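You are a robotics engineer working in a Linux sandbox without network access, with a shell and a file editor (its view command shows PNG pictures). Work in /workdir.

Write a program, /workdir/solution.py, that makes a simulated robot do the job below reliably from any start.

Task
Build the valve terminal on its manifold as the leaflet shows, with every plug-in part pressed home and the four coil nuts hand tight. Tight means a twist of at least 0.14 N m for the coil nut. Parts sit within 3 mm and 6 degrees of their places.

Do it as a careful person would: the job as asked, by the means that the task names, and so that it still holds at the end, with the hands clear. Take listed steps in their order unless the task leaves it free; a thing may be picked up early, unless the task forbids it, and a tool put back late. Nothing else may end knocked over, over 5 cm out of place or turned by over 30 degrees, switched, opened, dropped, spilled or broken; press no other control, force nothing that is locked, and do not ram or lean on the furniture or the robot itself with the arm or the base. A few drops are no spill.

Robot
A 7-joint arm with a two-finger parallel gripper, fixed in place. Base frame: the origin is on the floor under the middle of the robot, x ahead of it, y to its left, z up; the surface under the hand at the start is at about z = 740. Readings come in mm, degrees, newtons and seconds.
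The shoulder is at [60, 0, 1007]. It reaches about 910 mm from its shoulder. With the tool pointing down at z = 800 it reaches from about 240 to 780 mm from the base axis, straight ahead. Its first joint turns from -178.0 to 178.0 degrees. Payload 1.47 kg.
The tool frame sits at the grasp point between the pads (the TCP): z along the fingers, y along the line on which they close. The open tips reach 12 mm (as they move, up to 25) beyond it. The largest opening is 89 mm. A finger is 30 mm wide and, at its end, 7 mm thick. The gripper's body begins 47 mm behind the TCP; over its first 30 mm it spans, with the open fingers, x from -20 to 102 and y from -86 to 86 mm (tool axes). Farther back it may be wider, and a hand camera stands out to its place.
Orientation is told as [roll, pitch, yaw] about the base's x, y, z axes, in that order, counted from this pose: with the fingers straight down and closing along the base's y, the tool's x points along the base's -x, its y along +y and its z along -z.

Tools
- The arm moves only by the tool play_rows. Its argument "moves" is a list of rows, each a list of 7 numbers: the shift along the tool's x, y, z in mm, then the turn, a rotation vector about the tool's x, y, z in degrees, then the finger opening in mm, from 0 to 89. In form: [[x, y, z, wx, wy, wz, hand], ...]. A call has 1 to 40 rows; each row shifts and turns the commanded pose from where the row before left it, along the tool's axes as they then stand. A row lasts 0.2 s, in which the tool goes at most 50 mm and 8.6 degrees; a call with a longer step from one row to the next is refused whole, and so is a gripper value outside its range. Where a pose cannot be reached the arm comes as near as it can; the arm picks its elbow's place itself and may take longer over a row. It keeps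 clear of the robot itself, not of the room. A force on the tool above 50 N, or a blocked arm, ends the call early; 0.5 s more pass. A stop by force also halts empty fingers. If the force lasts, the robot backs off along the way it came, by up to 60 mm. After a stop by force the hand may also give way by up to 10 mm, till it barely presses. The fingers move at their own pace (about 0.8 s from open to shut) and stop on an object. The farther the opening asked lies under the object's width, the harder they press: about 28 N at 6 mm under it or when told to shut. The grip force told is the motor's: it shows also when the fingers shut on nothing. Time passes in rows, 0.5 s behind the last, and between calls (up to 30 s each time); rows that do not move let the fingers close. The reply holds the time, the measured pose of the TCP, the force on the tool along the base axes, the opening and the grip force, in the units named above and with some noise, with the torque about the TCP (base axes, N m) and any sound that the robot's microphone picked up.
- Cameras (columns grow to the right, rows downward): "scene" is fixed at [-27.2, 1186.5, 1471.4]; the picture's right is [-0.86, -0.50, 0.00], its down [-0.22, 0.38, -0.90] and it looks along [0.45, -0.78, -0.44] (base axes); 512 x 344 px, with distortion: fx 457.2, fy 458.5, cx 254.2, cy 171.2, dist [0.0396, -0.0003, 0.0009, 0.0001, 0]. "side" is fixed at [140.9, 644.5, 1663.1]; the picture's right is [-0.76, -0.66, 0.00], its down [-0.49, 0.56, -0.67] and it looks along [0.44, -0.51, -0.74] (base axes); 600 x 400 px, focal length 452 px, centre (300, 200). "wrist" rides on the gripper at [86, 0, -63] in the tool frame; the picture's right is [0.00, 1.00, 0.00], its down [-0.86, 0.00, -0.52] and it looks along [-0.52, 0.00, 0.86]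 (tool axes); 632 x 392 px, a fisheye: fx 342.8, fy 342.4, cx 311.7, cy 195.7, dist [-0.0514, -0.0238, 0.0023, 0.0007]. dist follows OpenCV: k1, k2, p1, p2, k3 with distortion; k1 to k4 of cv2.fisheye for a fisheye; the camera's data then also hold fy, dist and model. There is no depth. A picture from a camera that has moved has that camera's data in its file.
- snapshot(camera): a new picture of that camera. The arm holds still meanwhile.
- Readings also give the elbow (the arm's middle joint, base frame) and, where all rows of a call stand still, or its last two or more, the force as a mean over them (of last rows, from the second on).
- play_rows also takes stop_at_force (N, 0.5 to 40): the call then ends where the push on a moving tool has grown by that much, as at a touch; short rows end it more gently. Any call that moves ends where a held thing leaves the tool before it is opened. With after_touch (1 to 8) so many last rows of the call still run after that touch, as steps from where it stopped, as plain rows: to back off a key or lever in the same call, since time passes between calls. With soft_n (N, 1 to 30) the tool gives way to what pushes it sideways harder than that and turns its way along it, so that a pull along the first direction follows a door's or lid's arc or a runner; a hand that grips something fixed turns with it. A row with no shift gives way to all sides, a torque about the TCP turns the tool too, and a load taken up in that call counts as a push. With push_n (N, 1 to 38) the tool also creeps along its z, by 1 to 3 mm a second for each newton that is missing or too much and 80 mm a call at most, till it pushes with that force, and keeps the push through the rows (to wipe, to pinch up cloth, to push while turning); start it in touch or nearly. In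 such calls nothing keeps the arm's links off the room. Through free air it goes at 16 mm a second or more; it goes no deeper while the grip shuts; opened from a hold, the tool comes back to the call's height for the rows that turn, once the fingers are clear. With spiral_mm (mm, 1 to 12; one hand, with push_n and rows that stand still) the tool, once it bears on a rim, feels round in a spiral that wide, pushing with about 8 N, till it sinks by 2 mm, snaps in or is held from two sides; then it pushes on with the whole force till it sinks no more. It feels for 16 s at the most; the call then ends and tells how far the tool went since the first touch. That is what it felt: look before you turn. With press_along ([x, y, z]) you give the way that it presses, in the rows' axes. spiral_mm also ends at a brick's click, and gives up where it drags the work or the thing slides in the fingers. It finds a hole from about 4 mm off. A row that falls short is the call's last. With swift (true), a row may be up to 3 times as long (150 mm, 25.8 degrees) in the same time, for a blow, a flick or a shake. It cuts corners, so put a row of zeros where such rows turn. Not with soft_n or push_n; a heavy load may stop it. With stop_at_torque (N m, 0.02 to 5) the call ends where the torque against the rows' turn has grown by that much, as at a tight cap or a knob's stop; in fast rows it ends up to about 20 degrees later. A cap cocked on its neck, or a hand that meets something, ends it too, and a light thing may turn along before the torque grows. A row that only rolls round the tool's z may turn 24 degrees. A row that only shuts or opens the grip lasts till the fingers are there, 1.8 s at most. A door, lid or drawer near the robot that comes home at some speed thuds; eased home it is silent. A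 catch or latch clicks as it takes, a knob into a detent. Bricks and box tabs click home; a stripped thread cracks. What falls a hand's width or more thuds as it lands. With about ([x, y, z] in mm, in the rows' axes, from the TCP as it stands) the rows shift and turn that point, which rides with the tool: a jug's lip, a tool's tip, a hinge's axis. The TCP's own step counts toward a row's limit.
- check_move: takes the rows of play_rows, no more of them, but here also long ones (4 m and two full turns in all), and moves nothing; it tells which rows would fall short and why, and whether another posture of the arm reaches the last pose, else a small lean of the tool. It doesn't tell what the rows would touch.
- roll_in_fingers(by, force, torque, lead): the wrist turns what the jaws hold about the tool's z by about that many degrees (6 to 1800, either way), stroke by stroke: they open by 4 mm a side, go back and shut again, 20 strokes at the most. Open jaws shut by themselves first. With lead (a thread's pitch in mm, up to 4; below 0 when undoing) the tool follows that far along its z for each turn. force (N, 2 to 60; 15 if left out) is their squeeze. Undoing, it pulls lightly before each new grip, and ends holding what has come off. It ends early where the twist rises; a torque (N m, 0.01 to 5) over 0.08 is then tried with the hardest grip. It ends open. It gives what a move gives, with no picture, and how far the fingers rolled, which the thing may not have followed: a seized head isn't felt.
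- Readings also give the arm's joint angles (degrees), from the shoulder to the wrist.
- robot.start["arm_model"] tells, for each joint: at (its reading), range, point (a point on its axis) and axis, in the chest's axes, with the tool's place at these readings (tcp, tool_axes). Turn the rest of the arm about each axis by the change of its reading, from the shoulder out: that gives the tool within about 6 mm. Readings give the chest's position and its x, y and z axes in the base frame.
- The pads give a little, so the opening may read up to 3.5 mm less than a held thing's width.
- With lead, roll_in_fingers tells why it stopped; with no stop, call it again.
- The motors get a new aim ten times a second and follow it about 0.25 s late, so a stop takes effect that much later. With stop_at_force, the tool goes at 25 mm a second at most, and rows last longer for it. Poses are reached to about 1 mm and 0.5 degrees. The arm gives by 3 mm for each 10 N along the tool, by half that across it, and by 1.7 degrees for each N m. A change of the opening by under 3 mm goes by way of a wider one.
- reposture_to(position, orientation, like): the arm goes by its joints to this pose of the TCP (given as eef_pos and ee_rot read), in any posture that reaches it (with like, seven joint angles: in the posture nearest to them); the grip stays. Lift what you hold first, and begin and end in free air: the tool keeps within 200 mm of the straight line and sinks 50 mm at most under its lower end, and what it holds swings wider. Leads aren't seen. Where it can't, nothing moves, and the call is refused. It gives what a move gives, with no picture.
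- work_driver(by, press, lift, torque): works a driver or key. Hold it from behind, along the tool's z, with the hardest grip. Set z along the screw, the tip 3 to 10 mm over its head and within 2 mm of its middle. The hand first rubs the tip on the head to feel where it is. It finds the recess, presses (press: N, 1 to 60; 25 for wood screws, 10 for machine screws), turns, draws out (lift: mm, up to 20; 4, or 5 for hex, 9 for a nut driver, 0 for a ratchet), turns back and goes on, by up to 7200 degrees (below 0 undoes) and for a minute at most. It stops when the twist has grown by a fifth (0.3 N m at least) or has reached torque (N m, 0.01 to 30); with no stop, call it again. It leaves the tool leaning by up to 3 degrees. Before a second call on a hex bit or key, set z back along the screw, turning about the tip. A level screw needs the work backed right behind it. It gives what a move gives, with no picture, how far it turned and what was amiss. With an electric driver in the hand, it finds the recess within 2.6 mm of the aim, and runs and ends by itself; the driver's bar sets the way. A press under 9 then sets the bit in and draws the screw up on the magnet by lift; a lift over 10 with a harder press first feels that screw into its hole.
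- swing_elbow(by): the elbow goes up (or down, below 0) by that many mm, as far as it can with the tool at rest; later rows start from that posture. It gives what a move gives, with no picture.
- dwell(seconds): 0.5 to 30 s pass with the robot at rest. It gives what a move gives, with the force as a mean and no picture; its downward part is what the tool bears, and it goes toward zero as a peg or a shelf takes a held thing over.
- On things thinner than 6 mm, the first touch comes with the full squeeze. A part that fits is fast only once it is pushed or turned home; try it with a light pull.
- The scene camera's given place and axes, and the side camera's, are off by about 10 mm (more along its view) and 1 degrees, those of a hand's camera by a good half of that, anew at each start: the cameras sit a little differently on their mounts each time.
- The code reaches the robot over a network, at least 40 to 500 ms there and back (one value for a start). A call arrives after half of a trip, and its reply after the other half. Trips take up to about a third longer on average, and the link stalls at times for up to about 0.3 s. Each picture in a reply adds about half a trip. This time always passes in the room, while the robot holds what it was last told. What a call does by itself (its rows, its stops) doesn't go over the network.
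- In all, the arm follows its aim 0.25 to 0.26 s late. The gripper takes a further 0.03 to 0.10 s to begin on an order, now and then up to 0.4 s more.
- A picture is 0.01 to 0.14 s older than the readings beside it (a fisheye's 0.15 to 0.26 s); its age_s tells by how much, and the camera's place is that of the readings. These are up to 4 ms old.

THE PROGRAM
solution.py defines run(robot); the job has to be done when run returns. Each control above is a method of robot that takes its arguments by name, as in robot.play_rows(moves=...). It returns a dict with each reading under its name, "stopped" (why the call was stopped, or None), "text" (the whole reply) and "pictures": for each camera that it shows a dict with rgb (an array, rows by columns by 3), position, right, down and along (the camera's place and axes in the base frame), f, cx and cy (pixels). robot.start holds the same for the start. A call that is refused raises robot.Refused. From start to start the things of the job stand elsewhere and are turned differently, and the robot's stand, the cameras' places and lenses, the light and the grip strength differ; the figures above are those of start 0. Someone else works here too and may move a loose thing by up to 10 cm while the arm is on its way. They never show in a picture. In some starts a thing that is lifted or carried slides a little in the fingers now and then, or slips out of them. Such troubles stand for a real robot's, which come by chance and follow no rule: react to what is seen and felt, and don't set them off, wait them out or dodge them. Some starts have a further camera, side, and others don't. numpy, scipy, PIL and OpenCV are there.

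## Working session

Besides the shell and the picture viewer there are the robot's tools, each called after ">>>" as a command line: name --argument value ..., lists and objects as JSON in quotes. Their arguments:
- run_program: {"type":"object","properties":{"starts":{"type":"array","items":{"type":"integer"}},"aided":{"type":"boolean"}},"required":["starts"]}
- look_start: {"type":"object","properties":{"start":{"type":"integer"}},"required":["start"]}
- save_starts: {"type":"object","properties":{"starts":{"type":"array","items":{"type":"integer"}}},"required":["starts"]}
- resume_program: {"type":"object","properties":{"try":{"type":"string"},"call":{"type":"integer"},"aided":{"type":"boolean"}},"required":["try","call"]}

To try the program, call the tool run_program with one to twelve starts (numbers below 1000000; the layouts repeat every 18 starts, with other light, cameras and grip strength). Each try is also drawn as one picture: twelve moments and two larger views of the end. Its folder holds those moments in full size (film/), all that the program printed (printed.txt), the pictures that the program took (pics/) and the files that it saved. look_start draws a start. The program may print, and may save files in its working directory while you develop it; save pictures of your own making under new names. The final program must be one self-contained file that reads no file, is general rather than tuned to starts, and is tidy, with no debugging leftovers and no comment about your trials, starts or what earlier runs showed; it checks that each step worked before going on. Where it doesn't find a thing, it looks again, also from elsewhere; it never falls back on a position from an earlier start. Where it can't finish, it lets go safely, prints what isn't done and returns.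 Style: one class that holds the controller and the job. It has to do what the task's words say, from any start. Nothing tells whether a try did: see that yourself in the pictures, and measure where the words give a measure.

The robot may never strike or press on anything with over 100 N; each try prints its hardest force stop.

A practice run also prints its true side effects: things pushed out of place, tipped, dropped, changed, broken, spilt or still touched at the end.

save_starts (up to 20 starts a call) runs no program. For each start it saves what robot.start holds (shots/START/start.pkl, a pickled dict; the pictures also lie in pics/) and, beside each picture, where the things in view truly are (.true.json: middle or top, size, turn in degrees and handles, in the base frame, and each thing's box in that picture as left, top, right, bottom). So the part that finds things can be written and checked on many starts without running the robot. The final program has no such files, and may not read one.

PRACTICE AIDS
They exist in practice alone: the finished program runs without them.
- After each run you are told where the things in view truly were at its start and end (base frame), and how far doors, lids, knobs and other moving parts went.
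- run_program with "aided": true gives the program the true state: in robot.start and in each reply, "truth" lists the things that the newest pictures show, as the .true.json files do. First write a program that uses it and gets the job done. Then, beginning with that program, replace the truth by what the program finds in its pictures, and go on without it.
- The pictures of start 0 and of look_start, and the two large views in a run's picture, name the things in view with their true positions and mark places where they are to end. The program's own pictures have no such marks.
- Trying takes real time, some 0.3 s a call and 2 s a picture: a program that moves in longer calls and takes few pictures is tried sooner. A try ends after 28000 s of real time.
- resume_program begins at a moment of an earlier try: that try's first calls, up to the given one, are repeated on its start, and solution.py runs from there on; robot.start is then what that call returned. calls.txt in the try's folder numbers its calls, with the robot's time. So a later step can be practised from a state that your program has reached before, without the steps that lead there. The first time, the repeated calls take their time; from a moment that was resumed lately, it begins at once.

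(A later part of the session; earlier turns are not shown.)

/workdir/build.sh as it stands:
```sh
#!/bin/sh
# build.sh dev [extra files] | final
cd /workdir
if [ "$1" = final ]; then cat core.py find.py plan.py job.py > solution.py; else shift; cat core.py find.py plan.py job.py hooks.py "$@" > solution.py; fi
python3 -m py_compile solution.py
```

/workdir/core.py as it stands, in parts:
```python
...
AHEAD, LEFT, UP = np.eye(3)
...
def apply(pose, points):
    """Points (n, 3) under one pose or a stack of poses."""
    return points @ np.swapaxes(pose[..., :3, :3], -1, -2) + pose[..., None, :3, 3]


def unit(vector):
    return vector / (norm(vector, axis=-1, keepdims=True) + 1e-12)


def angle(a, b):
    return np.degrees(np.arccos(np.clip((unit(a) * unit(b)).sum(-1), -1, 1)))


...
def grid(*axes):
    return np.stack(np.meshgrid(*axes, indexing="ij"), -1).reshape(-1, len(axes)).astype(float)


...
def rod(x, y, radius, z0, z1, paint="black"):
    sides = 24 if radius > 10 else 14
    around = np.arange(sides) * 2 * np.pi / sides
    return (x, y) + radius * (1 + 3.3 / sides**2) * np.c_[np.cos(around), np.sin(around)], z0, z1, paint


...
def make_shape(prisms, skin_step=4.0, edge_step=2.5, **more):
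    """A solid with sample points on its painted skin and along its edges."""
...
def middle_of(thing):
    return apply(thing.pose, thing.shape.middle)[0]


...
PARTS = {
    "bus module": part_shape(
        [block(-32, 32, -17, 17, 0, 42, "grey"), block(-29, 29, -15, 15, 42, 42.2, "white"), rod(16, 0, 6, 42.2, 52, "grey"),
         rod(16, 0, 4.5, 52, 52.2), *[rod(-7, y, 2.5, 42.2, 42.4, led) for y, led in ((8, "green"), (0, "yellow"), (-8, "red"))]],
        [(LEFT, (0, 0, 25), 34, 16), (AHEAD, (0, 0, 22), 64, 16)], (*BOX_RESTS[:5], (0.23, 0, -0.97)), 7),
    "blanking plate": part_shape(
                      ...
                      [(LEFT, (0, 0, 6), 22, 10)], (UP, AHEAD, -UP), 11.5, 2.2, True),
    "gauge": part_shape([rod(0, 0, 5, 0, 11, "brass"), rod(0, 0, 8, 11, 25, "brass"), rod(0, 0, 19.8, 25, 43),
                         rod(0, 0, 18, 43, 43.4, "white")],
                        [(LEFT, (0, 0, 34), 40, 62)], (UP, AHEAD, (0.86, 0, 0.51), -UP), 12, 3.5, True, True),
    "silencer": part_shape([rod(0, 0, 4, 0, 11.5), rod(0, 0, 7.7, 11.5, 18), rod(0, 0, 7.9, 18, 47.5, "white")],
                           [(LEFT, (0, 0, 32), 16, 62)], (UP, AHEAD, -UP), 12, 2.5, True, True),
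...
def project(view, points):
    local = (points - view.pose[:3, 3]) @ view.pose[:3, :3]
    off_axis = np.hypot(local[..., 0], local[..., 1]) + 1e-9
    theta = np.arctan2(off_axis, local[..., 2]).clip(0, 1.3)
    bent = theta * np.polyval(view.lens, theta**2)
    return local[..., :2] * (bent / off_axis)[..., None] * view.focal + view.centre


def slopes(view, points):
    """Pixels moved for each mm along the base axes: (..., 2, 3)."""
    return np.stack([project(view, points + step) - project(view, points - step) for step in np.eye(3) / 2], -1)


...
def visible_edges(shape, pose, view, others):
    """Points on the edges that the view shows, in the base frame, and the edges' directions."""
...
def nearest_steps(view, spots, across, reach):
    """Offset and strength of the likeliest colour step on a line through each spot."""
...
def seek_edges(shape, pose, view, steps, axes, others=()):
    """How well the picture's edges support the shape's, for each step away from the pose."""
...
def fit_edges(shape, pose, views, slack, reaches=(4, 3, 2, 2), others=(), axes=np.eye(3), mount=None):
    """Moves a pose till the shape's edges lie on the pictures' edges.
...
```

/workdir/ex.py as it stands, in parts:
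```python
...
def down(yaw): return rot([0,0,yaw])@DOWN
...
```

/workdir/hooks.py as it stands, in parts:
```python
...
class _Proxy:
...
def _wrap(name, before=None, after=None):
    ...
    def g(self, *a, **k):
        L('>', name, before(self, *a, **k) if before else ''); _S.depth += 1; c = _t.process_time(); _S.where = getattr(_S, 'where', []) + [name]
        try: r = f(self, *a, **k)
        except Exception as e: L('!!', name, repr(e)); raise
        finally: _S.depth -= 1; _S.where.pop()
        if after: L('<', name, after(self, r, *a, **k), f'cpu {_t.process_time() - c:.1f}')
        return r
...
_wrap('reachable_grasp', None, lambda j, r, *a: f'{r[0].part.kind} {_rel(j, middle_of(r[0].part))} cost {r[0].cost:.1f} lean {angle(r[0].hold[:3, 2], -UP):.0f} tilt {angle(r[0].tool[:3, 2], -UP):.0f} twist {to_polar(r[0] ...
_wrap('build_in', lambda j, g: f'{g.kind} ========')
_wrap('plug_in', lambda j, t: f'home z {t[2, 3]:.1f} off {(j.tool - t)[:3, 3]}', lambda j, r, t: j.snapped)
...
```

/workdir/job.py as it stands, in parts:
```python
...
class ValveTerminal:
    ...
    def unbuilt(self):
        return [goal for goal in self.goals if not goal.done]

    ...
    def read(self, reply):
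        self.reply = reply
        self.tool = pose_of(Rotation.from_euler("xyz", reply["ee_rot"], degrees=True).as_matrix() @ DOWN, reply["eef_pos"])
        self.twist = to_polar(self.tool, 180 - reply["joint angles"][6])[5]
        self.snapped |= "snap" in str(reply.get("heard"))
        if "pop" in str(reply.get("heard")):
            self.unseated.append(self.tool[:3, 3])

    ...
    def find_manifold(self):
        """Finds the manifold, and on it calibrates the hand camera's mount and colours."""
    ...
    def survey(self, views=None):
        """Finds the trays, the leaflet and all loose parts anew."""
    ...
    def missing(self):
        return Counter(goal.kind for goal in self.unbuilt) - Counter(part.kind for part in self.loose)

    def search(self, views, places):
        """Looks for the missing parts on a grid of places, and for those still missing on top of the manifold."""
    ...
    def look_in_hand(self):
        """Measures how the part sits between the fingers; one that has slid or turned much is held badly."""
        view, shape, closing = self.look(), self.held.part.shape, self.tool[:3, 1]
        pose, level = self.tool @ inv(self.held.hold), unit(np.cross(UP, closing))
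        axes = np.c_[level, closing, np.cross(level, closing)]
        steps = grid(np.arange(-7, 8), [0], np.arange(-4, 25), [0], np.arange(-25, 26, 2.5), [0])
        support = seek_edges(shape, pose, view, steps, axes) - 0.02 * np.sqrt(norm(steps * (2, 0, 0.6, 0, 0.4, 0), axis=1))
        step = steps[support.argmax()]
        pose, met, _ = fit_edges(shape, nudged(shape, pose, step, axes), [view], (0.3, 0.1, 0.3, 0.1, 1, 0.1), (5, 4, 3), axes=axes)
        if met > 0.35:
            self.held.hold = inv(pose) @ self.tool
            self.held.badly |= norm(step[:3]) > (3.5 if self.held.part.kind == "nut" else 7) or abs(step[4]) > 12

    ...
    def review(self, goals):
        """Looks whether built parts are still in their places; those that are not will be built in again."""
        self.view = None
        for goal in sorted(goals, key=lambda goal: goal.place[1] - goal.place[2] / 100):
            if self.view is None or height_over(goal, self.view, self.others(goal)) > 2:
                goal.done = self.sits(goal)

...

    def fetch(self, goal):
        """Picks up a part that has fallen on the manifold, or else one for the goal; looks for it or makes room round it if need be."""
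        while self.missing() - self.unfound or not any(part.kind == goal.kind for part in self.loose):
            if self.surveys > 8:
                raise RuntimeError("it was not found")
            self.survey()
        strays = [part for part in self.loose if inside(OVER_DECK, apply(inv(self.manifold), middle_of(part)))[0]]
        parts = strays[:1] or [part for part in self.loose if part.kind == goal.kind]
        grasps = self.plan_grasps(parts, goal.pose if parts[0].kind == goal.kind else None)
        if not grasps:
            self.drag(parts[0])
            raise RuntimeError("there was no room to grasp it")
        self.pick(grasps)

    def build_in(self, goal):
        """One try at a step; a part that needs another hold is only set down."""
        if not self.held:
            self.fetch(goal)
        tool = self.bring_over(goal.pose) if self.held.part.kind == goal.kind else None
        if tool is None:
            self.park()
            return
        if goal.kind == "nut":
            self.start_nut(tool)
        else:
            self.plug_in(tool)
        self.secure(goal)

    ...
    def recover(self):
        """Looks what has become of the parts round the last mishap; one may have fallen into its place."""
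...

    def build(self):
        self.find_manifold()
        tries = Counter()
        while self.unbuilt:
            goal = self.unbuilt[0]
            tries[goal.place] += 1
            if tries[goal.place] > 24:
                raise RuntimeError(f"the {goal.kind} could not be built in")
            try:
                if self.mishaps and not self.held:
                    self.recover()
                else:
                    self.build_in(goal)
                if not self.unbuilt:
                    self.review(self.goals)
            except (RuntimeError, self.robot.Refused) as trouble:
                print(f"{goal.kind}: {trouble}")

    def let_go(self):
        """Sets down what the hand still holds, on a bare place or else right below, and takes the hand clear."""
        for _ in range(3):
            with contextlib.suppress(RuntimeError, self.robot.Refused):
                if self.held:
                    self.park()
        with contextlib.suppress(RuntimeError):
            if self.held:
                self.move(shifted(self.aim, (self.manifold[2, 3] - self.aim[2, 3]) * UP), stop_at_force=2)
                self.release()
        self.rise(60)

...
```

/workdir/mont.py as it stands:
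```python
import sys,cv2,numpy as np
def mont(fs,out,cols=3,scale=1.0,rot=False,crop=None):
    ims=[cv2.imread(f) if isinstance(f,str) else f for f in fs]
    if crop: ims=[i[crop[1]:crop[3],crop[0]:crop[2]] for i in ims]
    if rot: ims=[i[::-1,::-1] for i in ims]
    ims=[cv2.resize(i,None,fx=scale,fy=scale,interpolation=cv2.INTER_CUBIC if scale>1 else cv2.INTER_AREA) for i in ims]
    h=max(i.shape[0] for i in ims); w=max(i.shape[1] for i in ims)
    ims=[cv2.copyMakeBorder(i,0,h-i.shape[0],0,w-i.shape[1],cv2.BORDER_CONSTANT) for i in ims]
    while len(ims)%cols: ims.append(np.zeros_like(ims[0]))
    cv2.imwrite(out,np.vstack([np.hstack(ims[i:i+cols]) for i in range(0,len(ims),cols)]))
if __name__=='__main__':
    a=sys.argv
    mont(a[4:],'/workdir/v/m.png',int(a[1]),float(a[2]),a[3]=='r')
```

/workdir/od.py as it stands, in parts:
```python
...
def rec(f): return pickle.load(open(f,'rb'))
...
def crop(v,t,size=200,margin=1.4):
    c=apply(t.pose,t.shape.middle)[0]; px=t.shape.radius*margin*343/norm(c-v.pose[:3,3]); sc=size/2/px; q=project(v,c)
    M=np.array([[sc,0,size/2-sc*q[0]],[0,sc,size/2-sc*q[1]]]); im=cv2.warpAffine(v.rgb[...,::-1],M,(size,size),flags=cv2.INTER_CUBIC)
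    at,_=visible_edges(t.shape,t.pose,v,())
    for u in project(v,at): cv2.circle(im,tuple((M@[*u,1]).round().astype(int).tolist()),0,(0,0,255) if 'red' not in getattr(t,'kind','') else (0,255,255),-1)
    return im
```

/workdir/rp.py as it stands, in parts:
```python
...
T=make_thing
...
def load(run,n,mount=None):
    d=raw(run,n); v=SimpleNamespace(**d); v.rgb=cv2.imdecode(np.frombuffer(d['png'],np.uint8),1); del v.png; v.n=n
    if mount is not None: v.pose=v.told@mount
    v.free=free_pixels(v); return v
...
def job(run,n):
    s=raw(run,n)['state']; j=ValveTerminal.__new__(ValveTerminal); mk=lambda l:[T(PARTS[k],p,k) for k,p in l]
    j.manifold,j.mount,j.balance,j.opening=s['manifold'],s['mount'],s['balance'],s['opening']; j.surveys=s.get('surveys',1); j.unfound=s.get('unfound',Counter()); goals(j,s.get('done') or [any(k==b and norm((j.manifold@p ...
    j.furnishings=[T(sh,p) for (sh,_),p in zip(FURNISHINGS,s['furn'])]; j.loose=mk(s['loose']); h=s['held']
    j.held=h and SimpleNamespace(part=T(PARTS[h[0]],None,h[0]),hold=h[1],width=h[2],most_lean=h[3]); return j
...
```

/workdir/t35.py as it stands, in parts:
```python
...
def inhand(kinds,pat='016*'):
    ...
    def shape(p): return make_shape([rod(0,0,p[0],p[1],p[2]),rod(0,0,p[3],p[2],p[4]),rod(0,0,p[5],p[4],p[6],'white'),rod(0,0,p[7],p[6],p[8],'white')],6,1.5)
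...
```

```bash
cd /workdir; export OMP_NUM_THREADS=1; cat > t36.py <<'E'
from rp import *
import re
L=[]
for f in sorted(glob.glob('runs/01[56]*/log.txt')):
    run=f.split('/')[1]
    for l in open(f):
        if '> confirm silencer' in l: L.append([run,None])
        m=re.search(r'picture (\d+)',l)
        if m and L and L[-1][1] is None: L[-1][1]=int(m.group(1))
print(len(L))
tiles=[]
for run,n in L:
    v=load(run,n); t=T(PARTS['silencer'],v.subject[1],'silencer')
    t.pose=fit_edges(t.shape,t.pose,[v],(2,2,.01,.01,.01,3),(4,3,3))[0]
    a=angle(t.pose[:3,2],v.pose[:3,3]-middle_of(t))
    tiles.append((abs(a-90),crop(v,t,360,1.05)))
tiles=[t for _,t in sorted(tiles,key=lambda x:x[0])][:8]
cv2.imwrite('v/m.png',np.vstack([np.hstack(tiles[i:i+4]) for i in range(0,8,4)]))
E
python3 t36.py
```

```text
33
```

View /workdir/v/m.png

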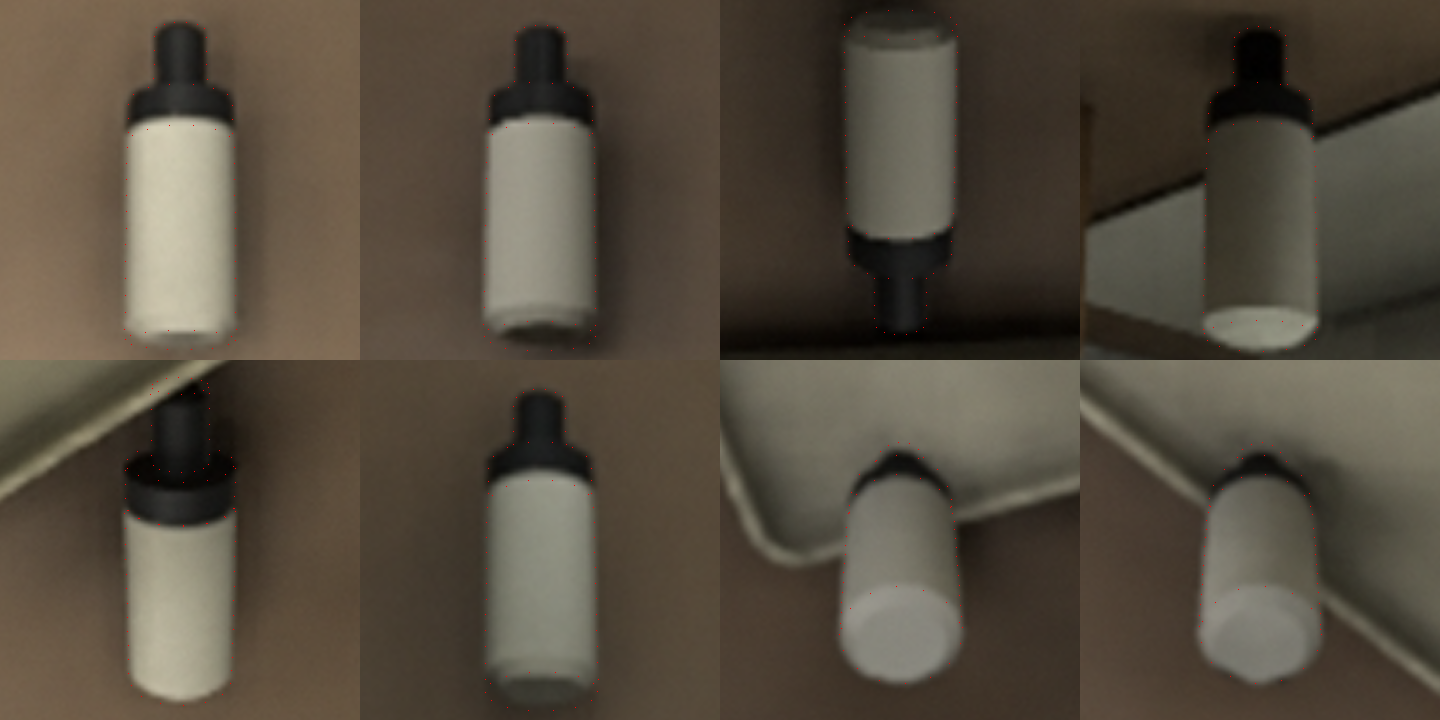

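```bash
cd /workdir; export OMP_NUM_THREADS=1; cat > t37.py <<'E'
from t35 import *
def confirms(kind):
    L=[]
    for f in sorted(glob.glob('runs/01[56]*/log.txt')):
        run=f.split('/')[1]
        for l in open(f):
            if '> confirm '+kind in l: L.append([run,None])
            m=re.search(r'picture (\d+)',l)
            if m and L and L[-1][1] is None: L[-1][1]=int(m.group(1))
    return [load(*x) for x in L]
kind=sys.argv[1]
vs=[load(r,n) for r,n,e in inhand([kind],'01[56]*') if e is None or norm(e[0])<1.5 and abs(e[1]-e[2])<2]; cs=confirms(kind); print(len(vs),len(cs))
if kind=='silencer':
    p=np.array([3.6,0.7,12,7.9,17,46,6,48]); shape=lambda p: make_shape([rod(0,0,p[0],p[1],p[2]),rod(0,0,p[3],p[2],p[4]),rod(0,0,7.9,p[4],p[5],'white'),rod(0,0,p[6],p[5],p[7],'white')],6,1.5)
else:
    p=np.array([5,0,11,8,25,43,18,43.4]); shape=lambda p: make_shape([rod(0,0,p[0],p[1],p[2]),rod(0,0,p[3],p[2],p[4]),rod(0,0,19.8,p[4],p[5]),rod(0,0,p[6],p[5],p[7],'white')],6,2)
def sc(s,pose,v):
    at,run=visible_edges(s,pose,v,()); sl=slopes(v,at); ac=unit(np.einsum('nij,nj->ni',sl,run)[:,::-1]*(1,-1))
    o,st=nearest_steps(v,project(v,at),ac,3); return np.mean(np.exp(-o**2/2)*(st/0.08).clip(0,1))
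def score(p):
    s=shape(p); a=[];b=[]
    for v in vs:
        pose=v.tool@inv(v.state['held'][1]); c=v.tool[:3,1]; l=unit(np.cross(UP,c)); ax=np.c_[l,c,np.cross(l,c)]
        a.append(sc(s,fit_edges(s,pose,[v],(0.1,0.1,0.1,0.05,0.1,0.05),(3,2),axes=ax)[0],v))
    for v in cs: b.append(sc(s,fit_edges(s,v.subject[1],[v],(2,2,.01,.01,.01,3),(4,3,2))[0],v))
    return np.mean(a)+np.mean(b)
best=score(p); print(best)
for step in (0.8,0.4,0.2):
    for i in range(len(p)):
        for sg in (1,-1):
            while True:
                q=p.copy(); q[i]+=sg*step; s=score(q) if q[7]>q[5]+0.1 else 0
                if s>best+1e-3: p,best=q,s
                else: break
    print(p,best)
E
python3 t37.py silencer & python3 t37.py gauge > a.txt; wait; cat a.txt
```

```text
28 33
1.1742558096110616
[ 3.6  1.5 12.8  7.9 17.  46.   6.  48. ] 1.2106620917391426
[ 3.6  1.5 12.8  7.9 17.  46.4  6.  48.4] 1.242703665208158
[ 3.6  1.5 13.   7.9 17.  46.4  6.  48.4] 1.2437555813289838
19 19
1.3396724171867171
[ 5.   0.8 11.   8.  25.8 43.  18.  43.4] 1.3466647743853604
[ 5.   0.8 11.4  8.  25.4 42.2 17.6 43.8] 1.4070082733488458
[ 4.8  0.8 11.4  8.2 25.4 42.2 17.8 43.8] 1.424567988101187
```

```bash
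cd /workdir; export OMP_NUM_THREADS=1; cat > t38.py <<'E'
from t35 import *
def truth_of(v,kind,c):
    name={'coil':'solenoid coil','nut':'coil nut'}.get(kind,'air valve' if 'valve' in kind else kind)
    ts=[t for t in v.truth or [] if t['name']==name]
    return min(ts,key=lambda t:norm(np.array(t['centre'])-c)) if ts else None
import os
if os.path.exists('inhand.pkl'): L=rec('inhand.pkl')
else:
    L=[(r,n) for r,n,e in inhand(None,'01[5-9]*')]; pickle.dump(L,open('inhand.pkl','wb'))
rows=[]
for r,n in L:
    v=load(r,n); j=job(r,n); j.held.badly=False; j.tool=v.tool; j.look=lambda:v; old=j.held.hold; kind=j.held.part.kind; s=PARTS[kind]
    j.look_in_hand(); new=v.tool@inv(j.held.hold); old=v.tool@inv(old)
    c,c0=apply(new,s.middle)[0],apply(old,s.middle)[0]; t=truth_of(v,kind,c)
    tc,tt=(np.array(t['centre']),t['tilt']) if t else (c0,angle(old[:3,2],UP))
    e,e0,dt,dt0=c-tc,c0-tc,angle(new[:3,2],UP)-tt,angle(old[:3,2],UP)-tt
    rows.append((kind.split()[-1],norm(e[:2]),abs(e[2]),abs(dt),norm(e0[:2]),abs(e0[2]),abs(dt0)))
    if '-v' in sys.argv and (norm(e[:2])>1.8 or abs(e[2])>2 or abs(dt)>3.5 or norm(e0)>3.5 or abs(dt0)>4): print(r,n,kind,j.held.width,j.held.badly,e.round(1),round(dt),'old',e0.round(1),round(dt0))
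for k in sorted({r[0] for r in rows}):
    a=np.array([r[1:] for r in rows if r[0]==k]); print(k,len(a),'rms',np.sqrt((a**2).mean(0)).round(1),'max',a.max(0).round(1))
E
python3 t38.py
python3 - <<'E'
c=open('/workdir/core.py').read()
c=c.replace('''[rod(0, 0, 5, 0, 11, "brass"), rod(0, 0, 8, 11, 25, "brass"), rod(0, 0, 19.8, 25, 43),
                         rod(0, 0, 18, 43, 43.4, "white")]''','''[rod(0, 0, 3.6, 0, 1, "brass"), rod(0, 0, 4.8, 1, 11.4, "brass"), rod(0, 0, 8.1, 11.4, 25.4, "brass"),
                         rod(0, 0, 19.8, 25.4, 42.3), rod(0, 0, 17.8, 42.3, 43.7, "white")]''')
c=c.replace('''[rod(0, 0, 4, 0, 11.5), rod(0, 0, 7.7, 11.5, 18), rod(0, 0, 7.9, 18, 47.5, "white")]''','''[rod(0, 0, 2.2, 0, 1.5), rod(0, 0, 3.6, 1.5, 12.7), rod(0, 0, 7.9, 12.7, 17), rod(0, 0, 7.9, 17, 46.3, "white"),
                            rod(0, 0, 6, 46.3, 48.2, "white")]''')
open('/workdir/core.py','w').write(c)
E
python3 t38.py -v
```

```text
coil 84 rms [ 0.6  0.6 27.7  0.7  0.9 27.7] max [  1.9   1.9 179.9   2.3   4.6 179.8]
gauge 19 rms [0.5 1.4 1.9 0.  0.  0. ] max [1.8 5.  6.1 0.  0.  0. ]
module 27 rms [0.6 1.1 0.8 0.7 4.1 0.3] max [ 1.5  4.8  2.9  2.5 20.6  0.9]
nut 81 rms [ 0.8  0.7 28.   0.7  0.9 28.3] max [  1.8   2.4 177.8   1.4   5.5 180. ]
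plate 23 rms [0.7 0.4 0.7 0.6 0.7 1. ] max [1.4 0.7 2.7 1.2 2.4 4.8]
silencer 31 rms [1.3 1.4 3.3 0.9 0.7 0.7] max [3.9 4.9 6.9 2.5 2.8 2.2]
valve 111 rms [1.5 2.8 1.  1.4 4.1 0.7] max [ 7.3 21.4  5.2  7.3 21.4  4.8]
015_start0 28 blue valve 64 False [-0.4 -0.  -0.2] 0 old [-0.3 -0.2  7.1] -1
015_start0 60 coil 24 False [-0.6 -0.4 -0. ] -179 old [-0.7 -0.5  0.4] -180
015_start0 62 coil 24 False [-0.3 -0.2  0.2] -180 old [-0.3 -0.2  0.4] -180
015_start1 71 silencer 16 True [ 0.7  0.4 -9.9] 18 old [ 0.2 -0.6 -0.9] 0
015_start12 28 blue valve 64 False [ 0.1 -0.8 -0.4] 0 old [ 0.  -0.8  6.7] 0
015_start12 38 yellow valve 22 False [-0.1 -0.   0.3] -2 old [-0.1 -0.1  5.4] -2
015_start12 91 nut 22 False [0.1 0.8 2. ] -178 old [0.1 0.8 2. ] -178
015_start12 93 nut 22 False [ 1.2 -1.3 -1.5] -178 old [-0.6 -0.2  0.5] -180
015_start17 67 bus module 64 False [ 0.6 -1.4 -4.8] 2 old [-0.7  2.4  0.1] 0
015_start2 22 bus module 34 True [-0.3  0.1 -0.1] -1 old [-0.3  0.1 20.6] -1
015_start2 142 red valve 64 False [ 0.2 -0.4 -0.6] -1 old [0.1 0.5 5.7] -1
015_start2 167 nut 22 True [ 0.8 -0.5 -0.5] 3 old [-0.3 -0.2  5.5] 0
015_start2 173 nut 22 False [-0.9  0.2  0.4] -16 old [ 1.2 -0.4 -0.6] -27
015_start3 67 green valve 64 True [-6.  -0.9  0.2] 0 old [-5.7  0.9 21.3] -1
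015_start3 68 green valve 64 False [-0.2 -7.   4.8] -1 old [-0.2 -7.   4.8] -1
015_start3 201 green valve 64 True [-0.3  1.1 -1.4] 1 old [-0.5  0.4 11.8] 0
015_start3 236 green valve 64 False [1.1 0.9 0.8] 5 old [0.2 0.4 5.8] -1
015_start3 269 green valve 64 False [-6.9  2.5 18.8] 0 old [-6.9  2.5 18.8] 0
015_start3 270 green valve 64 False [ 4.8  4.6 21.4] 0 old [ 4.8  4.6 21.4] 0
016_start14 26 bus module 34 False [-1.3  0.5 -0. ] 3 old [-0.3  0.5  4.4] 0
016_start14 29 blanking plate 22 False [-0.3 -0.2 -0.5] -1 old [-0.4 -0.1  2.4] -5
016_start14 35 blue valve 22 False [ 2.1 -0.5  2.9] 5 old [ 0.8 -0.5  4.9] -2
016_start14 36 blue valve 22 False [ 0.7 -1.   2.4] -4 old [ 0.5 -0.8  2.4] -5
016_start2 45 red valve 64 False [-0.7  1.1 -0.1] -1 old [-0.7  1.   4.1] -1
016_start2 85 gauge 40 False [ 0.2  0.9 -4.9] 1 old [0. 0. 0.] 0
016_start3 52 coil 24 False [-0.2  0.1  0.4] -1 old [0.8 0.  4.6] -3
016_start3 55 coil 24 False [1.3 1.4 0.5] 2 old [1.3 1.4 0.5] 0
016_start4 42 blue valve 64 False [-0.  -0.1 -0.4] 0 old [-0.   0.   6.8] 0
016_start4 51 red valve 64 True [-0.6  0.1  0. ] -1 old [-0.7 -0.3 10.1] -2
016_start4 89 nut 22 False [ 0.9  0.9 -2.4] 4 old [0.4 0.1 0.7] -1
016_start4 94 silencer 16 True [-0.9  3.5  0.9] 16 old [ 0.1 -0.4 -0. ] -1
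016_start4 97 silencer 16 True [-4.5 -4.1 -8.2] 6 old [ 0.5  0.8 -0.1] -1
016_start6 84 silencer 16 True [-1.2  2.3  3.5] 17 old [-0.3 -0.9  0.4] 0
016_start6 87 silencer 16 False [-1.2 -2.6 -2.2] 4 old [ 0.2 -0.2 -0. ] 0
016_start7 85 silencer 16 True [ -2.2  -0.7 -10.5] 1 old [-0.4  0.3  0.5] -1
016_start8 76 silencer 16 False [ 0.1 -0.2  0.3] -1 old [-0.2 -2.2 -2.8] -2
016_start9 66 coil 24 False [ 0.4  0.7 -0.5] 6 old [-0.  -0.1  0.5] 0
coil 84 rms [ 0.6  0.6 27.7  0.7  0.9 27.7] max [  1.9   1.9 179.9   2.3   4.6 179.8]
gauge 19 rms [0.3 1.3 0.4 0.  0.  0. ] max [0.9 4.9 1.1 0.  0.  0. ]
module 27 rms [0.6 1.1 0.8 0.7 4.1 0.3] max [ 1.5  4.8  2.9  2.5 20.6  0.9]
nut 81 rms [ 0.8  0.7 28.   0.7  0.9 28.3] max [  1.8   2.4 177.8   1.4   5.5 180. ]
plate 23 rms [0.7 0.4 0.7 0.6 0.7 1. ] max [1.4 0.7 2.7 1.2 2.4 4.8]
silencer 31 rms [1.6 3.1 5.4 0.8 0.8 0.7] max [ 6.1 10.5 17.9  2.2  2.8  2.2]
valve 111 rms [1.5 2.8 1.  1.4 4.1 0.7] max [ 7.3 21.4  5.2  7.3 21.4  4.8]
```

```bash
cd /workdir; export OMP_NUM_THREADS=1; cat > t39.py <<'E'
from t35 import *
from t38h import truth_of
L=rec('inhand.pkl'); out=[]
steps=grid(np.arange(-7, 8), [0], np.arange(-4, 25), [0], np.arange(-25, 26, 2.5), [0])
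for r,n in L:
    v=load(r,n); h=v.state['held']; s=PARTS[h[0]]; pose=v.tool@inv(h[1]); c=v.tool[:3,1]; l=unit(np.cross(UP,c)); ax=np.c_[l,c,np.cross(l,c)]
    sup=seek_edges(s,pose,v,steps,ax); at,_=visible_edges(s,pose,v,())
    c0=apply(pose,s.middle)[0]; t=truth_of(v,h[0],c0)
    tr=(np.array(t['centre'])-c0)@ax if t else np.zeros(3)
    out.append(dict(r=r,n=n,kind=h[0],sup=np.float32(sup),cnt=len(at),tr=tr,dt=t['tilt']-angle(pose[:3,2],UP) if t else 0,w=h[2]))
    near=(abs(steps[:,[0,2,4]])<=(1,1,2.5)).all(1); p=sup-0.02*np.sqrt(norm(steps*(2,0,.6,0,.4,0),axis=1)); b=p.argmax()
    if not near[b] or norm(tr)>3.5: print(r[4:],n,h[0],h[2],len(at),'true',tr[[0,2]].round(1),round(out[-1]['dt']),'best',steps[b,[0,2,4]],f'{sup[b]:.2f} near {sup[near].max():.2f}')
pickle.dump(out,open('sup.pkl','wb'))
E
sed -n 1,5p t38.py > t38h.py; python3 t39.py
```

```text
start0 28 blue valve 64 160 true [-0.2  7.1] 1 best [0. 7. 0.] 0.56 near 0.29
start0 48 coil 37 101 true [0.1 0.8] 0 best [ 0.   2.  -2.5] 0.62 near 0.62
start0 50 coil 24 77 true [-1.4  2.2] 2 best [-3.   4.  -2.5] 0.57 near 0.52
start1 50 coil 24 78 true [0.4 0. ] 0 best [-1.  2.  0.] 0.55 near 0.53
start1 71 silencer 16 25 true [ 0.4 -0.9] 0 best [  1.    9.  -17.5] 0.49 near 0.43
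start1 76 silencer 16 38 true [-0.2  1.7] 1 best [-2.   2.   2.5] 0.50 near 0.47
start12 28 blue valve 64 152 true [0.8 6.7] 0 best [0. 7. 0.] 0.56 near 0.30
start12 31 green valve 64 168 true [0.6 1.6] 3 best [ 0.   2.  -2.5] 0.48 near 0.47
start12 38 yellow valve 22 103 true [0.  5.4] 2 best [0. 5. 0.] 0.54 near 0.44
start12 53 coil 24 81 true [0.5 0.9] 0 best [-1.  2.  0.] 0.56 near 0.54
start12 74 nut 22 34 true [-0.2  2.1] 0 best [-1.  3.  0.] 0.64 near 0.61
start12 93 nut 22 34 true [-0.5  0.5] 180 best [-2.   2.  -2.5] 0.61 near 0.59
start17 67 bus module 64 225 true [-2.5  0.1] 0 best [-4.   5.   2.5] 0.49 near 0.41
start2 22 bus module 34 180 true [ 0.3 20.6] 1 best [ 0. 21.  0.] 0.56 near 0.25
start2 142 red valve 64 176 true [-0.5  5.7] 1 best [-1.  6.  0.] 0.57 near 0.34
start2 167 nut 22 34 true [-0.2  5.5] 0 best [-1.   6.  -2.5] 0.68 near 0.29
start2 173 nut 22 37 true [-1.2 -0.6] 27 best [-2. -1. 10.] 0.61 near 0.51
start3 67 green valve 64 80 true [-0.9 21.2] 1 best [-2.  21.   2.5] 0.34 near 0.20
start3 68 green valve 64 165 true [1.  4.9] 1 best [-1.  3. 10.] 0.26 near 0.19
start3 168 green valve 64 119 true [0.5 2.8] 0 best [0. 3. 0.] 0.57 near 0.53
start3 201 green valve 64 104 true [ 0.4 11.8] 0 best [-1. 13.  0.] 0.48 near 0.24
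start3 236 green valve 64 109 true [0.3 5.8] 1 best [-1.  5.  5.] 0.58 near 0.34
start3 269 green valve 64 101 true [ 2.5 18.8] 0 best [ 1. 14. 25.] 0.25 near 0.17
start3 270 green valve 64 101 true [ 1.9 21.4] 0 best [-3.  22.  17.5] 0.29 near 0.15
start5 61 coil 24 45 true [2.3 0.1] 0 best [ 2.   2.  -2.5] 0.64 near 0.47
start5 79 nut 22 34 true [0.6 0.3] 0 best [-1.  2.  0.] 0.59 near 0.58
start13 69 nut 22 35 true [-0.6 -0. ] -1 best [-2.   1.  -2.5] 0.58 near 0.56
start14 26 bus module 34 179 true [0.3 4.4] 0 best [-1.   4.   2.5] 0.50 near 0.36
start14 29 blanking plate 22 87 true [0.3 2.4] 5 best [ 0.   3.  -2.5] 0.71 near 0.67
start14 35 blue valve 22 133 true [0.8 4.9] 2 best [-1.   2.   7.5] 0.44 near 0.42
start16 74 nut 22 36 true [0.5 1.2] 3 best [0. 2. 0.] 0.68 near 0.68
start2 45 red valve 64 188 true [1.  4.1] 1 best [0. 4. 0.] 0.55 near 0.42
start2 48 coil 24 77 true [-0.   3.3] 3 best [-1.  3. -5.] 0.50 near 0.47
start2 85 gauge 40 95 true [0. 0.] 0 best [-1.  5.  0.] 0.69 near 0.48
start3 52 coil 24 79 true [-0.8  4.6] 3 best [-1.   4.  -2.5] 0.52 near 0.40
start3 88 gauge 40 81 true [0. 0.] 0 best [2. 4. 0.] 0.46 near 0.30
start4 39 blanking plate 64 89 true [-0.7  0.9] 0 best [-2.  1.  0.] 0.70 near 0.68
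start4 42 blue valve 64 155 true [-0.   6.8] 0 best [0. 7. 0.] 0.56 near 0.31
start4 51 red valve 64 165 true [-0.3 10.1] 2 best [ 0. 10.  0.] 0.55 near 0.29
start4 76 nut 22 36 true [-0.6 -0.3] 2 best [-2.  1.  0.] 0.66 near 0.64
start4 89 nut 22 41 true [0.3 0.7] 1 best [-1.  3. -5.] 0.75 near 0.70
start4 94 silencer 16 27 true [-0.4 -0. ] 1 best [-4.  -1.  17.5] 0.57 near 0.51
start4 97 silencer 16 28 true [-0.9 -0.1] 1 best [-7.   8.   7.5] 0.57 near 0.51
start6 53 coil 24 82 true [-0.8  0.9] 0 best [-2.  2.  0.] 0.58 near 0.56
start6 59 coil 24 64 true [1. 3.] 3 best [ 0.   3.  -2.5] 0.57 near 0.44
start6 62 coil 37 97 true [-0.2  1.8] 0 best [0. 2. 0.] 0.62 near 0.61
start6 84 silencer 16 30 true [-0.8  0.4] 0 best [-3.  -3.  17.5] 0.59 near 0.51
start6 87 silencer 16 31 true [ 0.1 -0. ] 0 best [-3.  2.  5.] 0.49 near 0.47
start7 85 silencer 16 26 true [0.2 0.5] 1 best [-2.  11.  -2.5] 0.51 near 0.46
start8 76 silencer 16 50 true [-2.2 -2.8] 2 best [-2. -3.  0.] 0.47 near 0.42
start8 91 silencer 16 48 true [-0.8  1.5] 1 best [0. 2. 0.] 0.63 near 0.59
start9 66 coil 24 74 true [-0.1  0.5] 0 best [-1.  1. -5.] 0.56 near 0.55
```

```bash
cd /workdir; export OMP_NUM_THREADS=1; cat > t40.py <<'E'
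from od import *
D=[d for d in rec('sup.pkl') if abs(d['dt'])<20 and d['kind']!='gauge']
steps=grid(np.arange(-7, 8), [0], np.arange(-4, 25), [0], np.arange(-25, 26, 2.5), [0]); res=[]
for a in (0.02,0.03,0.04,0.05,0.07):
  for wx in (1,2,4,8):
    for wz in (0.15,0.3,0.6,1):
      for wp in (0.2,0.4,0.8,1.6):
        pen=np.float32(a*np.sqrt(norm(steps*(wx,0,wz,0,wp,0),axis=1)))
        b=steps[[(d['sup']-pen).argmax() for d in D]]; tr=np.array([d['tr'] for d in D]); dt=np.array([abs(d['dt']) for d in D])
        e=np.c_[b[:,0]-tr[:,0],(b[:,2]-tr[:,2])*0.7,(abs(b[:,4])-dt)*0.4]; n=norm(e,axis=1)
        res.append((np.mean(n.clip(0,6)**2),(n>2.5).sum(),a,wx,wz,wp))
for r in sorted(res)[:8]+[r for r in res if r[2:]==(0.02,2,0.6,0.4)]: print(r)
E
python3 t40.py
```

```text
(np.float64(0.6834311360921937), np.int64(6), 0.03, 8, 0.15, 0.8)
(np.float64(0.6924556347142319), np.int64(5), 0.03, 8, 0.15, 1.6)
(np.float64(0.7062746753967403), np.int64(7), 0.02, 8, 0.3, 0.8)
(np.float64(0.7062746753967403), np.int64(7), 0.03, 4, 0.15, 0.4)
(np.float64(0.7085141889478166), np.int64(4), 0.05, 1, 0.3, 0.4)
(np.float64(0.7098509164155525), np.int64(5), 0.03, 2, 1, 1.6)
(np.float64(0.7138111153330466), np.int64(5), 0.05, 1, 0.3, 0.8)
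(np.float64(0.7151810939368018), np.int64(7), 0.02, 8, 0.6, 0.8)
(np.float64(1.5447136163744724), np.int64(13), 0.02, 2, 0.6, 0.4)
```

```bash
cd /workdir; export OMP_NUM_THREADS=1; sed -i 's/- 0.02 \* np.sqrt(norm(steps \* (2, 0, 0.6, 0, 0.4, 0), axis=1))/- 0.04 * np.sqrt(norm(steps * (3, 0, 0.25, 0, 0.5, 0), axis=1))/' job.py; python3 t38.py -v | grep -v "015_start3"; cat t15.py | head -30
```

```text
015_start0 28 blue valve 64 False [-0.4 -0.  -0.2] 0 old [-0.3 -0.2  7.1] -1
015_start0 60 coil 24 False [-0.6 -0.4 -0. ] -179 old [-0.7 -0.5  0.4] -180
015_start0 62 coil 24 False [-0.3 -0.2  0.2] -180 old [-0.3 -0.2  0.4] -180
015_start12 28 blue valve 64 False [ 0.1 -0.8 -0.4] 0 old [ 0.  -0.8  6.7] 0
015_start12 38 yellow valve 22 False [-0.1 -0.   0.3] -2 old [-0.1 -0.1  5.4] -2
015_start12 91 nut 22 False [0.1 0.8 2. ] -178 old [0.1 0.8 2. ] -178
015_start12 93 nut 22 False [-0.7 -0.2  0.3] -180 old [-0.6 -0.2  0.5] -180
015_start17 67 bus module 64 False [-0.7  2.4  0.1] 0 old [-0.7  2.4  0.1] 0
015_start2 22 bus module 34 True [-0.3  0.1 -0.1] -1 old [-0.3  0.1 20.6] -1
015_start2 142 red valve 64 False [0.1 0.4 0.4] -1 old [0.1 0.5 5.7] -1
015_start2 167 nut 22 True [-0.3 -0.2  0.4] 0 old [-0.3 -0.2  5.5] 0
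015_start2 173 nut 22 True [-0.2 -0.1 -4.6] -21 old [ 1.2 -0.4 -0.6] -27
016_start14 26 bus module 34 False [-0.7  0.4  0.4] 0 old [-0.3  0.5  4.4] 0
016_start14 29 blanking plate 22 False [-0.3 -0.2 -0.5] -1 old [-0.4 -0.1  2.4] -5
016_start14 35 blue valve 22 False [ 0.8 -0.4  0.3] 1 old [ 0.8 -0.5  4.9] -2
016_start14 36 blue valve 22 False [ 0.7 -1.   2.4] -4 old [ 0.5 -0.8  2.4] -5
016_start2 45 red valve 64 False [-0.7  1.1 -0.1] -1 old [-0.7  1.   4.1] -1
016_start2 85 gauge 40 False [ 0.   0.1 -4.2] 1 old [0. 0. 0.] 0
016_start3 52 coil 24 False [0.8 0.1 1.3] -1 old [0.8 0.  4.6] -3
016_start3 55 coil 24 False [1.3 1.4 0.5] 2 old [1.3 1.4 0.5] 0
016_start4 42 blue valve 64 False [-0.  -0.1 -0.4] 0 old [-0.   0.   6.8] 0
016_start4 51 red valve 64 True [-0.6  0.1  0. ] -1 old [-0.7 -0.3 10.1] -2
016_start8 76 silencer 16 False [-0.2 -1.8 -3. ] -2 old [-0.2 -2.2 -2.8] -2
coil 84 rms [ 0.6  0.6 27.7  0.7  0.9 27.7] max [  1.9   1.9 179.9   2.3   4.6 179.8]
gauge 19 rms [0.2 1.2 0.4 0.  0.  0. ] max [0.4 4.2 1.1 0.  0.  0. ]
module 27 rms [0.7 0.5 0.4 0.7 4.1 0.3] max [ 2.5  1.4  0.8  2.5 20.6  0.9]
nut 81 rms [ 0.7  0.8 28.2  0.7  0.9 28.3] max [  1.4   4.6 179.9   1.4   5.5 180. ]
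plate 23 rms [0.6 0.5 0.6 0.6 0.7 1. ] max [1.2 1.1 1.7 1.2 2.4 4.8]
silencer 31 rms [0.8 0.8 0.6 0.8 0.8 0.7] max [1.8 3.  1.8 2.2 2.8 2.2]
valve 111 rms [1.4 2.8 0.8 1.4 4.1 0.7] max [ 7.3 21.4  4.4  7.3 21.4  4.8]
"""first survey on all recorded data: python3 t15.py 0|1"""
from t28 import *
for k,(name,j,vs) in enumerate(sets()):
    if k%2!=int(sys.argv[1]): continue
    t0=time.time(); M.clear(); j.survey(vs); msg=''
    for u in fulltruth(vs):
        cs=[t for t in j.loose if t.shape.radius==u.shape.radius and norm(middle_of(t)-u.centre)<10]
        if not cs: msg+=f' MISS {u.kind}'; continue
        t=cs[0]; dy=0 if t.shape.round else (np.degrees(np.arctan2(t.pose[1,0],t.pose[0,0]))-u.yaw+180)%360-180; tilt=angle(t.pose[:3,2],UP)
        if norm(middle_of(t)-u.centre)>2 or abs(dy)>3 or abs(tilt-u.tilt)>4: msg+=f' {u.kind}{(middle_of(t)-u.centre).round()} y{dy:.0f} t{tilt:.0f}/{u.tilt}'
    print(name,len(j.loose),round(time.time()-t0),msg,min(int(m[1:]) for m in M),flush=True)
```

```bash
cd /workdir; export OMP_NUM_THREADS=1; (timeout 560 python3 t15.py 0 > a.txt 2>&1 &  timeout 560 python3 t15.py 1 > b.txt 2>&1; wait); cat a.txt b.txt | cut -c1-150
```

```text
0 17 13  74
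2 17 12  67
4 17 12  silencer[-0. -0.  1.] y0 t6/0 132
6 17 11  103
8 17 12  25
10 17 11  37
12 17 12  16
14 17 13  135
16 17 12  73
r0 17 12  22
r2 16 11  MISS coil 75
r5 17 11  45
r12 17 12  63
1 17 12  93
3 17 12  46
5 17 11  27
7 17 12  67
9 17 10  38
11 17 11  28
13 17 12  36
15 17 12  22
17 17 12  81
r1 17 11  40
r3 16 12  MISS nut 42
r9 17 12  20
r17 17 11  64
```

```bash
cd /workdir; python3 - <<'E'
s=open('job.py').read()
old=s[s.index("    def fetch(self, goal):"):s.index("        strays = [part")]
s=s.replace(old,'''    def fetch(self, goal):
        """Picks up a part that has fallen on the manifold, or else one for the goal; makes room round it if need be."""
''')
s=s.replace('''        """One try at a step; a part that needs another hold is only set down."""
        if not self.held:
            self.fetch(goal)
''','''        """Builds the held part in; one that is not next or needs another hold is only set down."""
''')
old=s[s.index("    def build(self):"):s.index("    def let_go(self):")]
s=s.replace(old,'''    def advance(self, goal):
        """Does the next thing that the goal calls for."""
        if self.held:
            self.build_in(goal)
        elif self.mishaps:
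            self.recover()
        elif self.missing() - self.unfound or not any(part.kind == goal.kind for part in self.loose):
            self.survey()
        else:
            self.fetch(goal)
        if not self.unbuilt:
            self.review(self.goals)

    def build(self):
        self.find_manifold()
        tries = Counter()
        while self.unbuilt:
            goal = self.unbuilt[0]
            tries[goal.place] += 1
            if tries[goal.place] > 40 or self.surveys > 9:
                raise RuntimeError(f"the {goal.kind} could not be built in")
            try:
                self.advance(goal)
            except (RuntimeError, self.robot.Refused) as trouble:
                print(f"{goal.kind}: {trouble}")

''')
open('job.py','w').write(s)
h=open('hooks.py').read()
h=h.replace("_wrap('build_in', lambda j, g: f'{g.kind} ========')","_wrap('fetch', lambda j, g: f'{g.kind} ========'); _wrap('advance')")
open('hooks.py','w').write(h)
E
cat > lg.sh <<'E'
#!/bin/sh
# lg.sh RUN_START [from call] [to call]: digest of a log
grep -E "< (confirm|look_in_hand|inspect|survey|look_round|reachable|tighten|comes_off)|!! advance|====|> (park|drag|recover|go_home|review)" /workdir/runs/$1/log.txt | awk -v a=${2:-0} -v b=${3:-99999} '$1>=a && $1<=b' | sed 's/ cpu [0-9.]*$//; s/  */ /g' | cut -c1-200
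E
chmod +x lg.sh; ./build.sh dev
```

```text
(no output)
```

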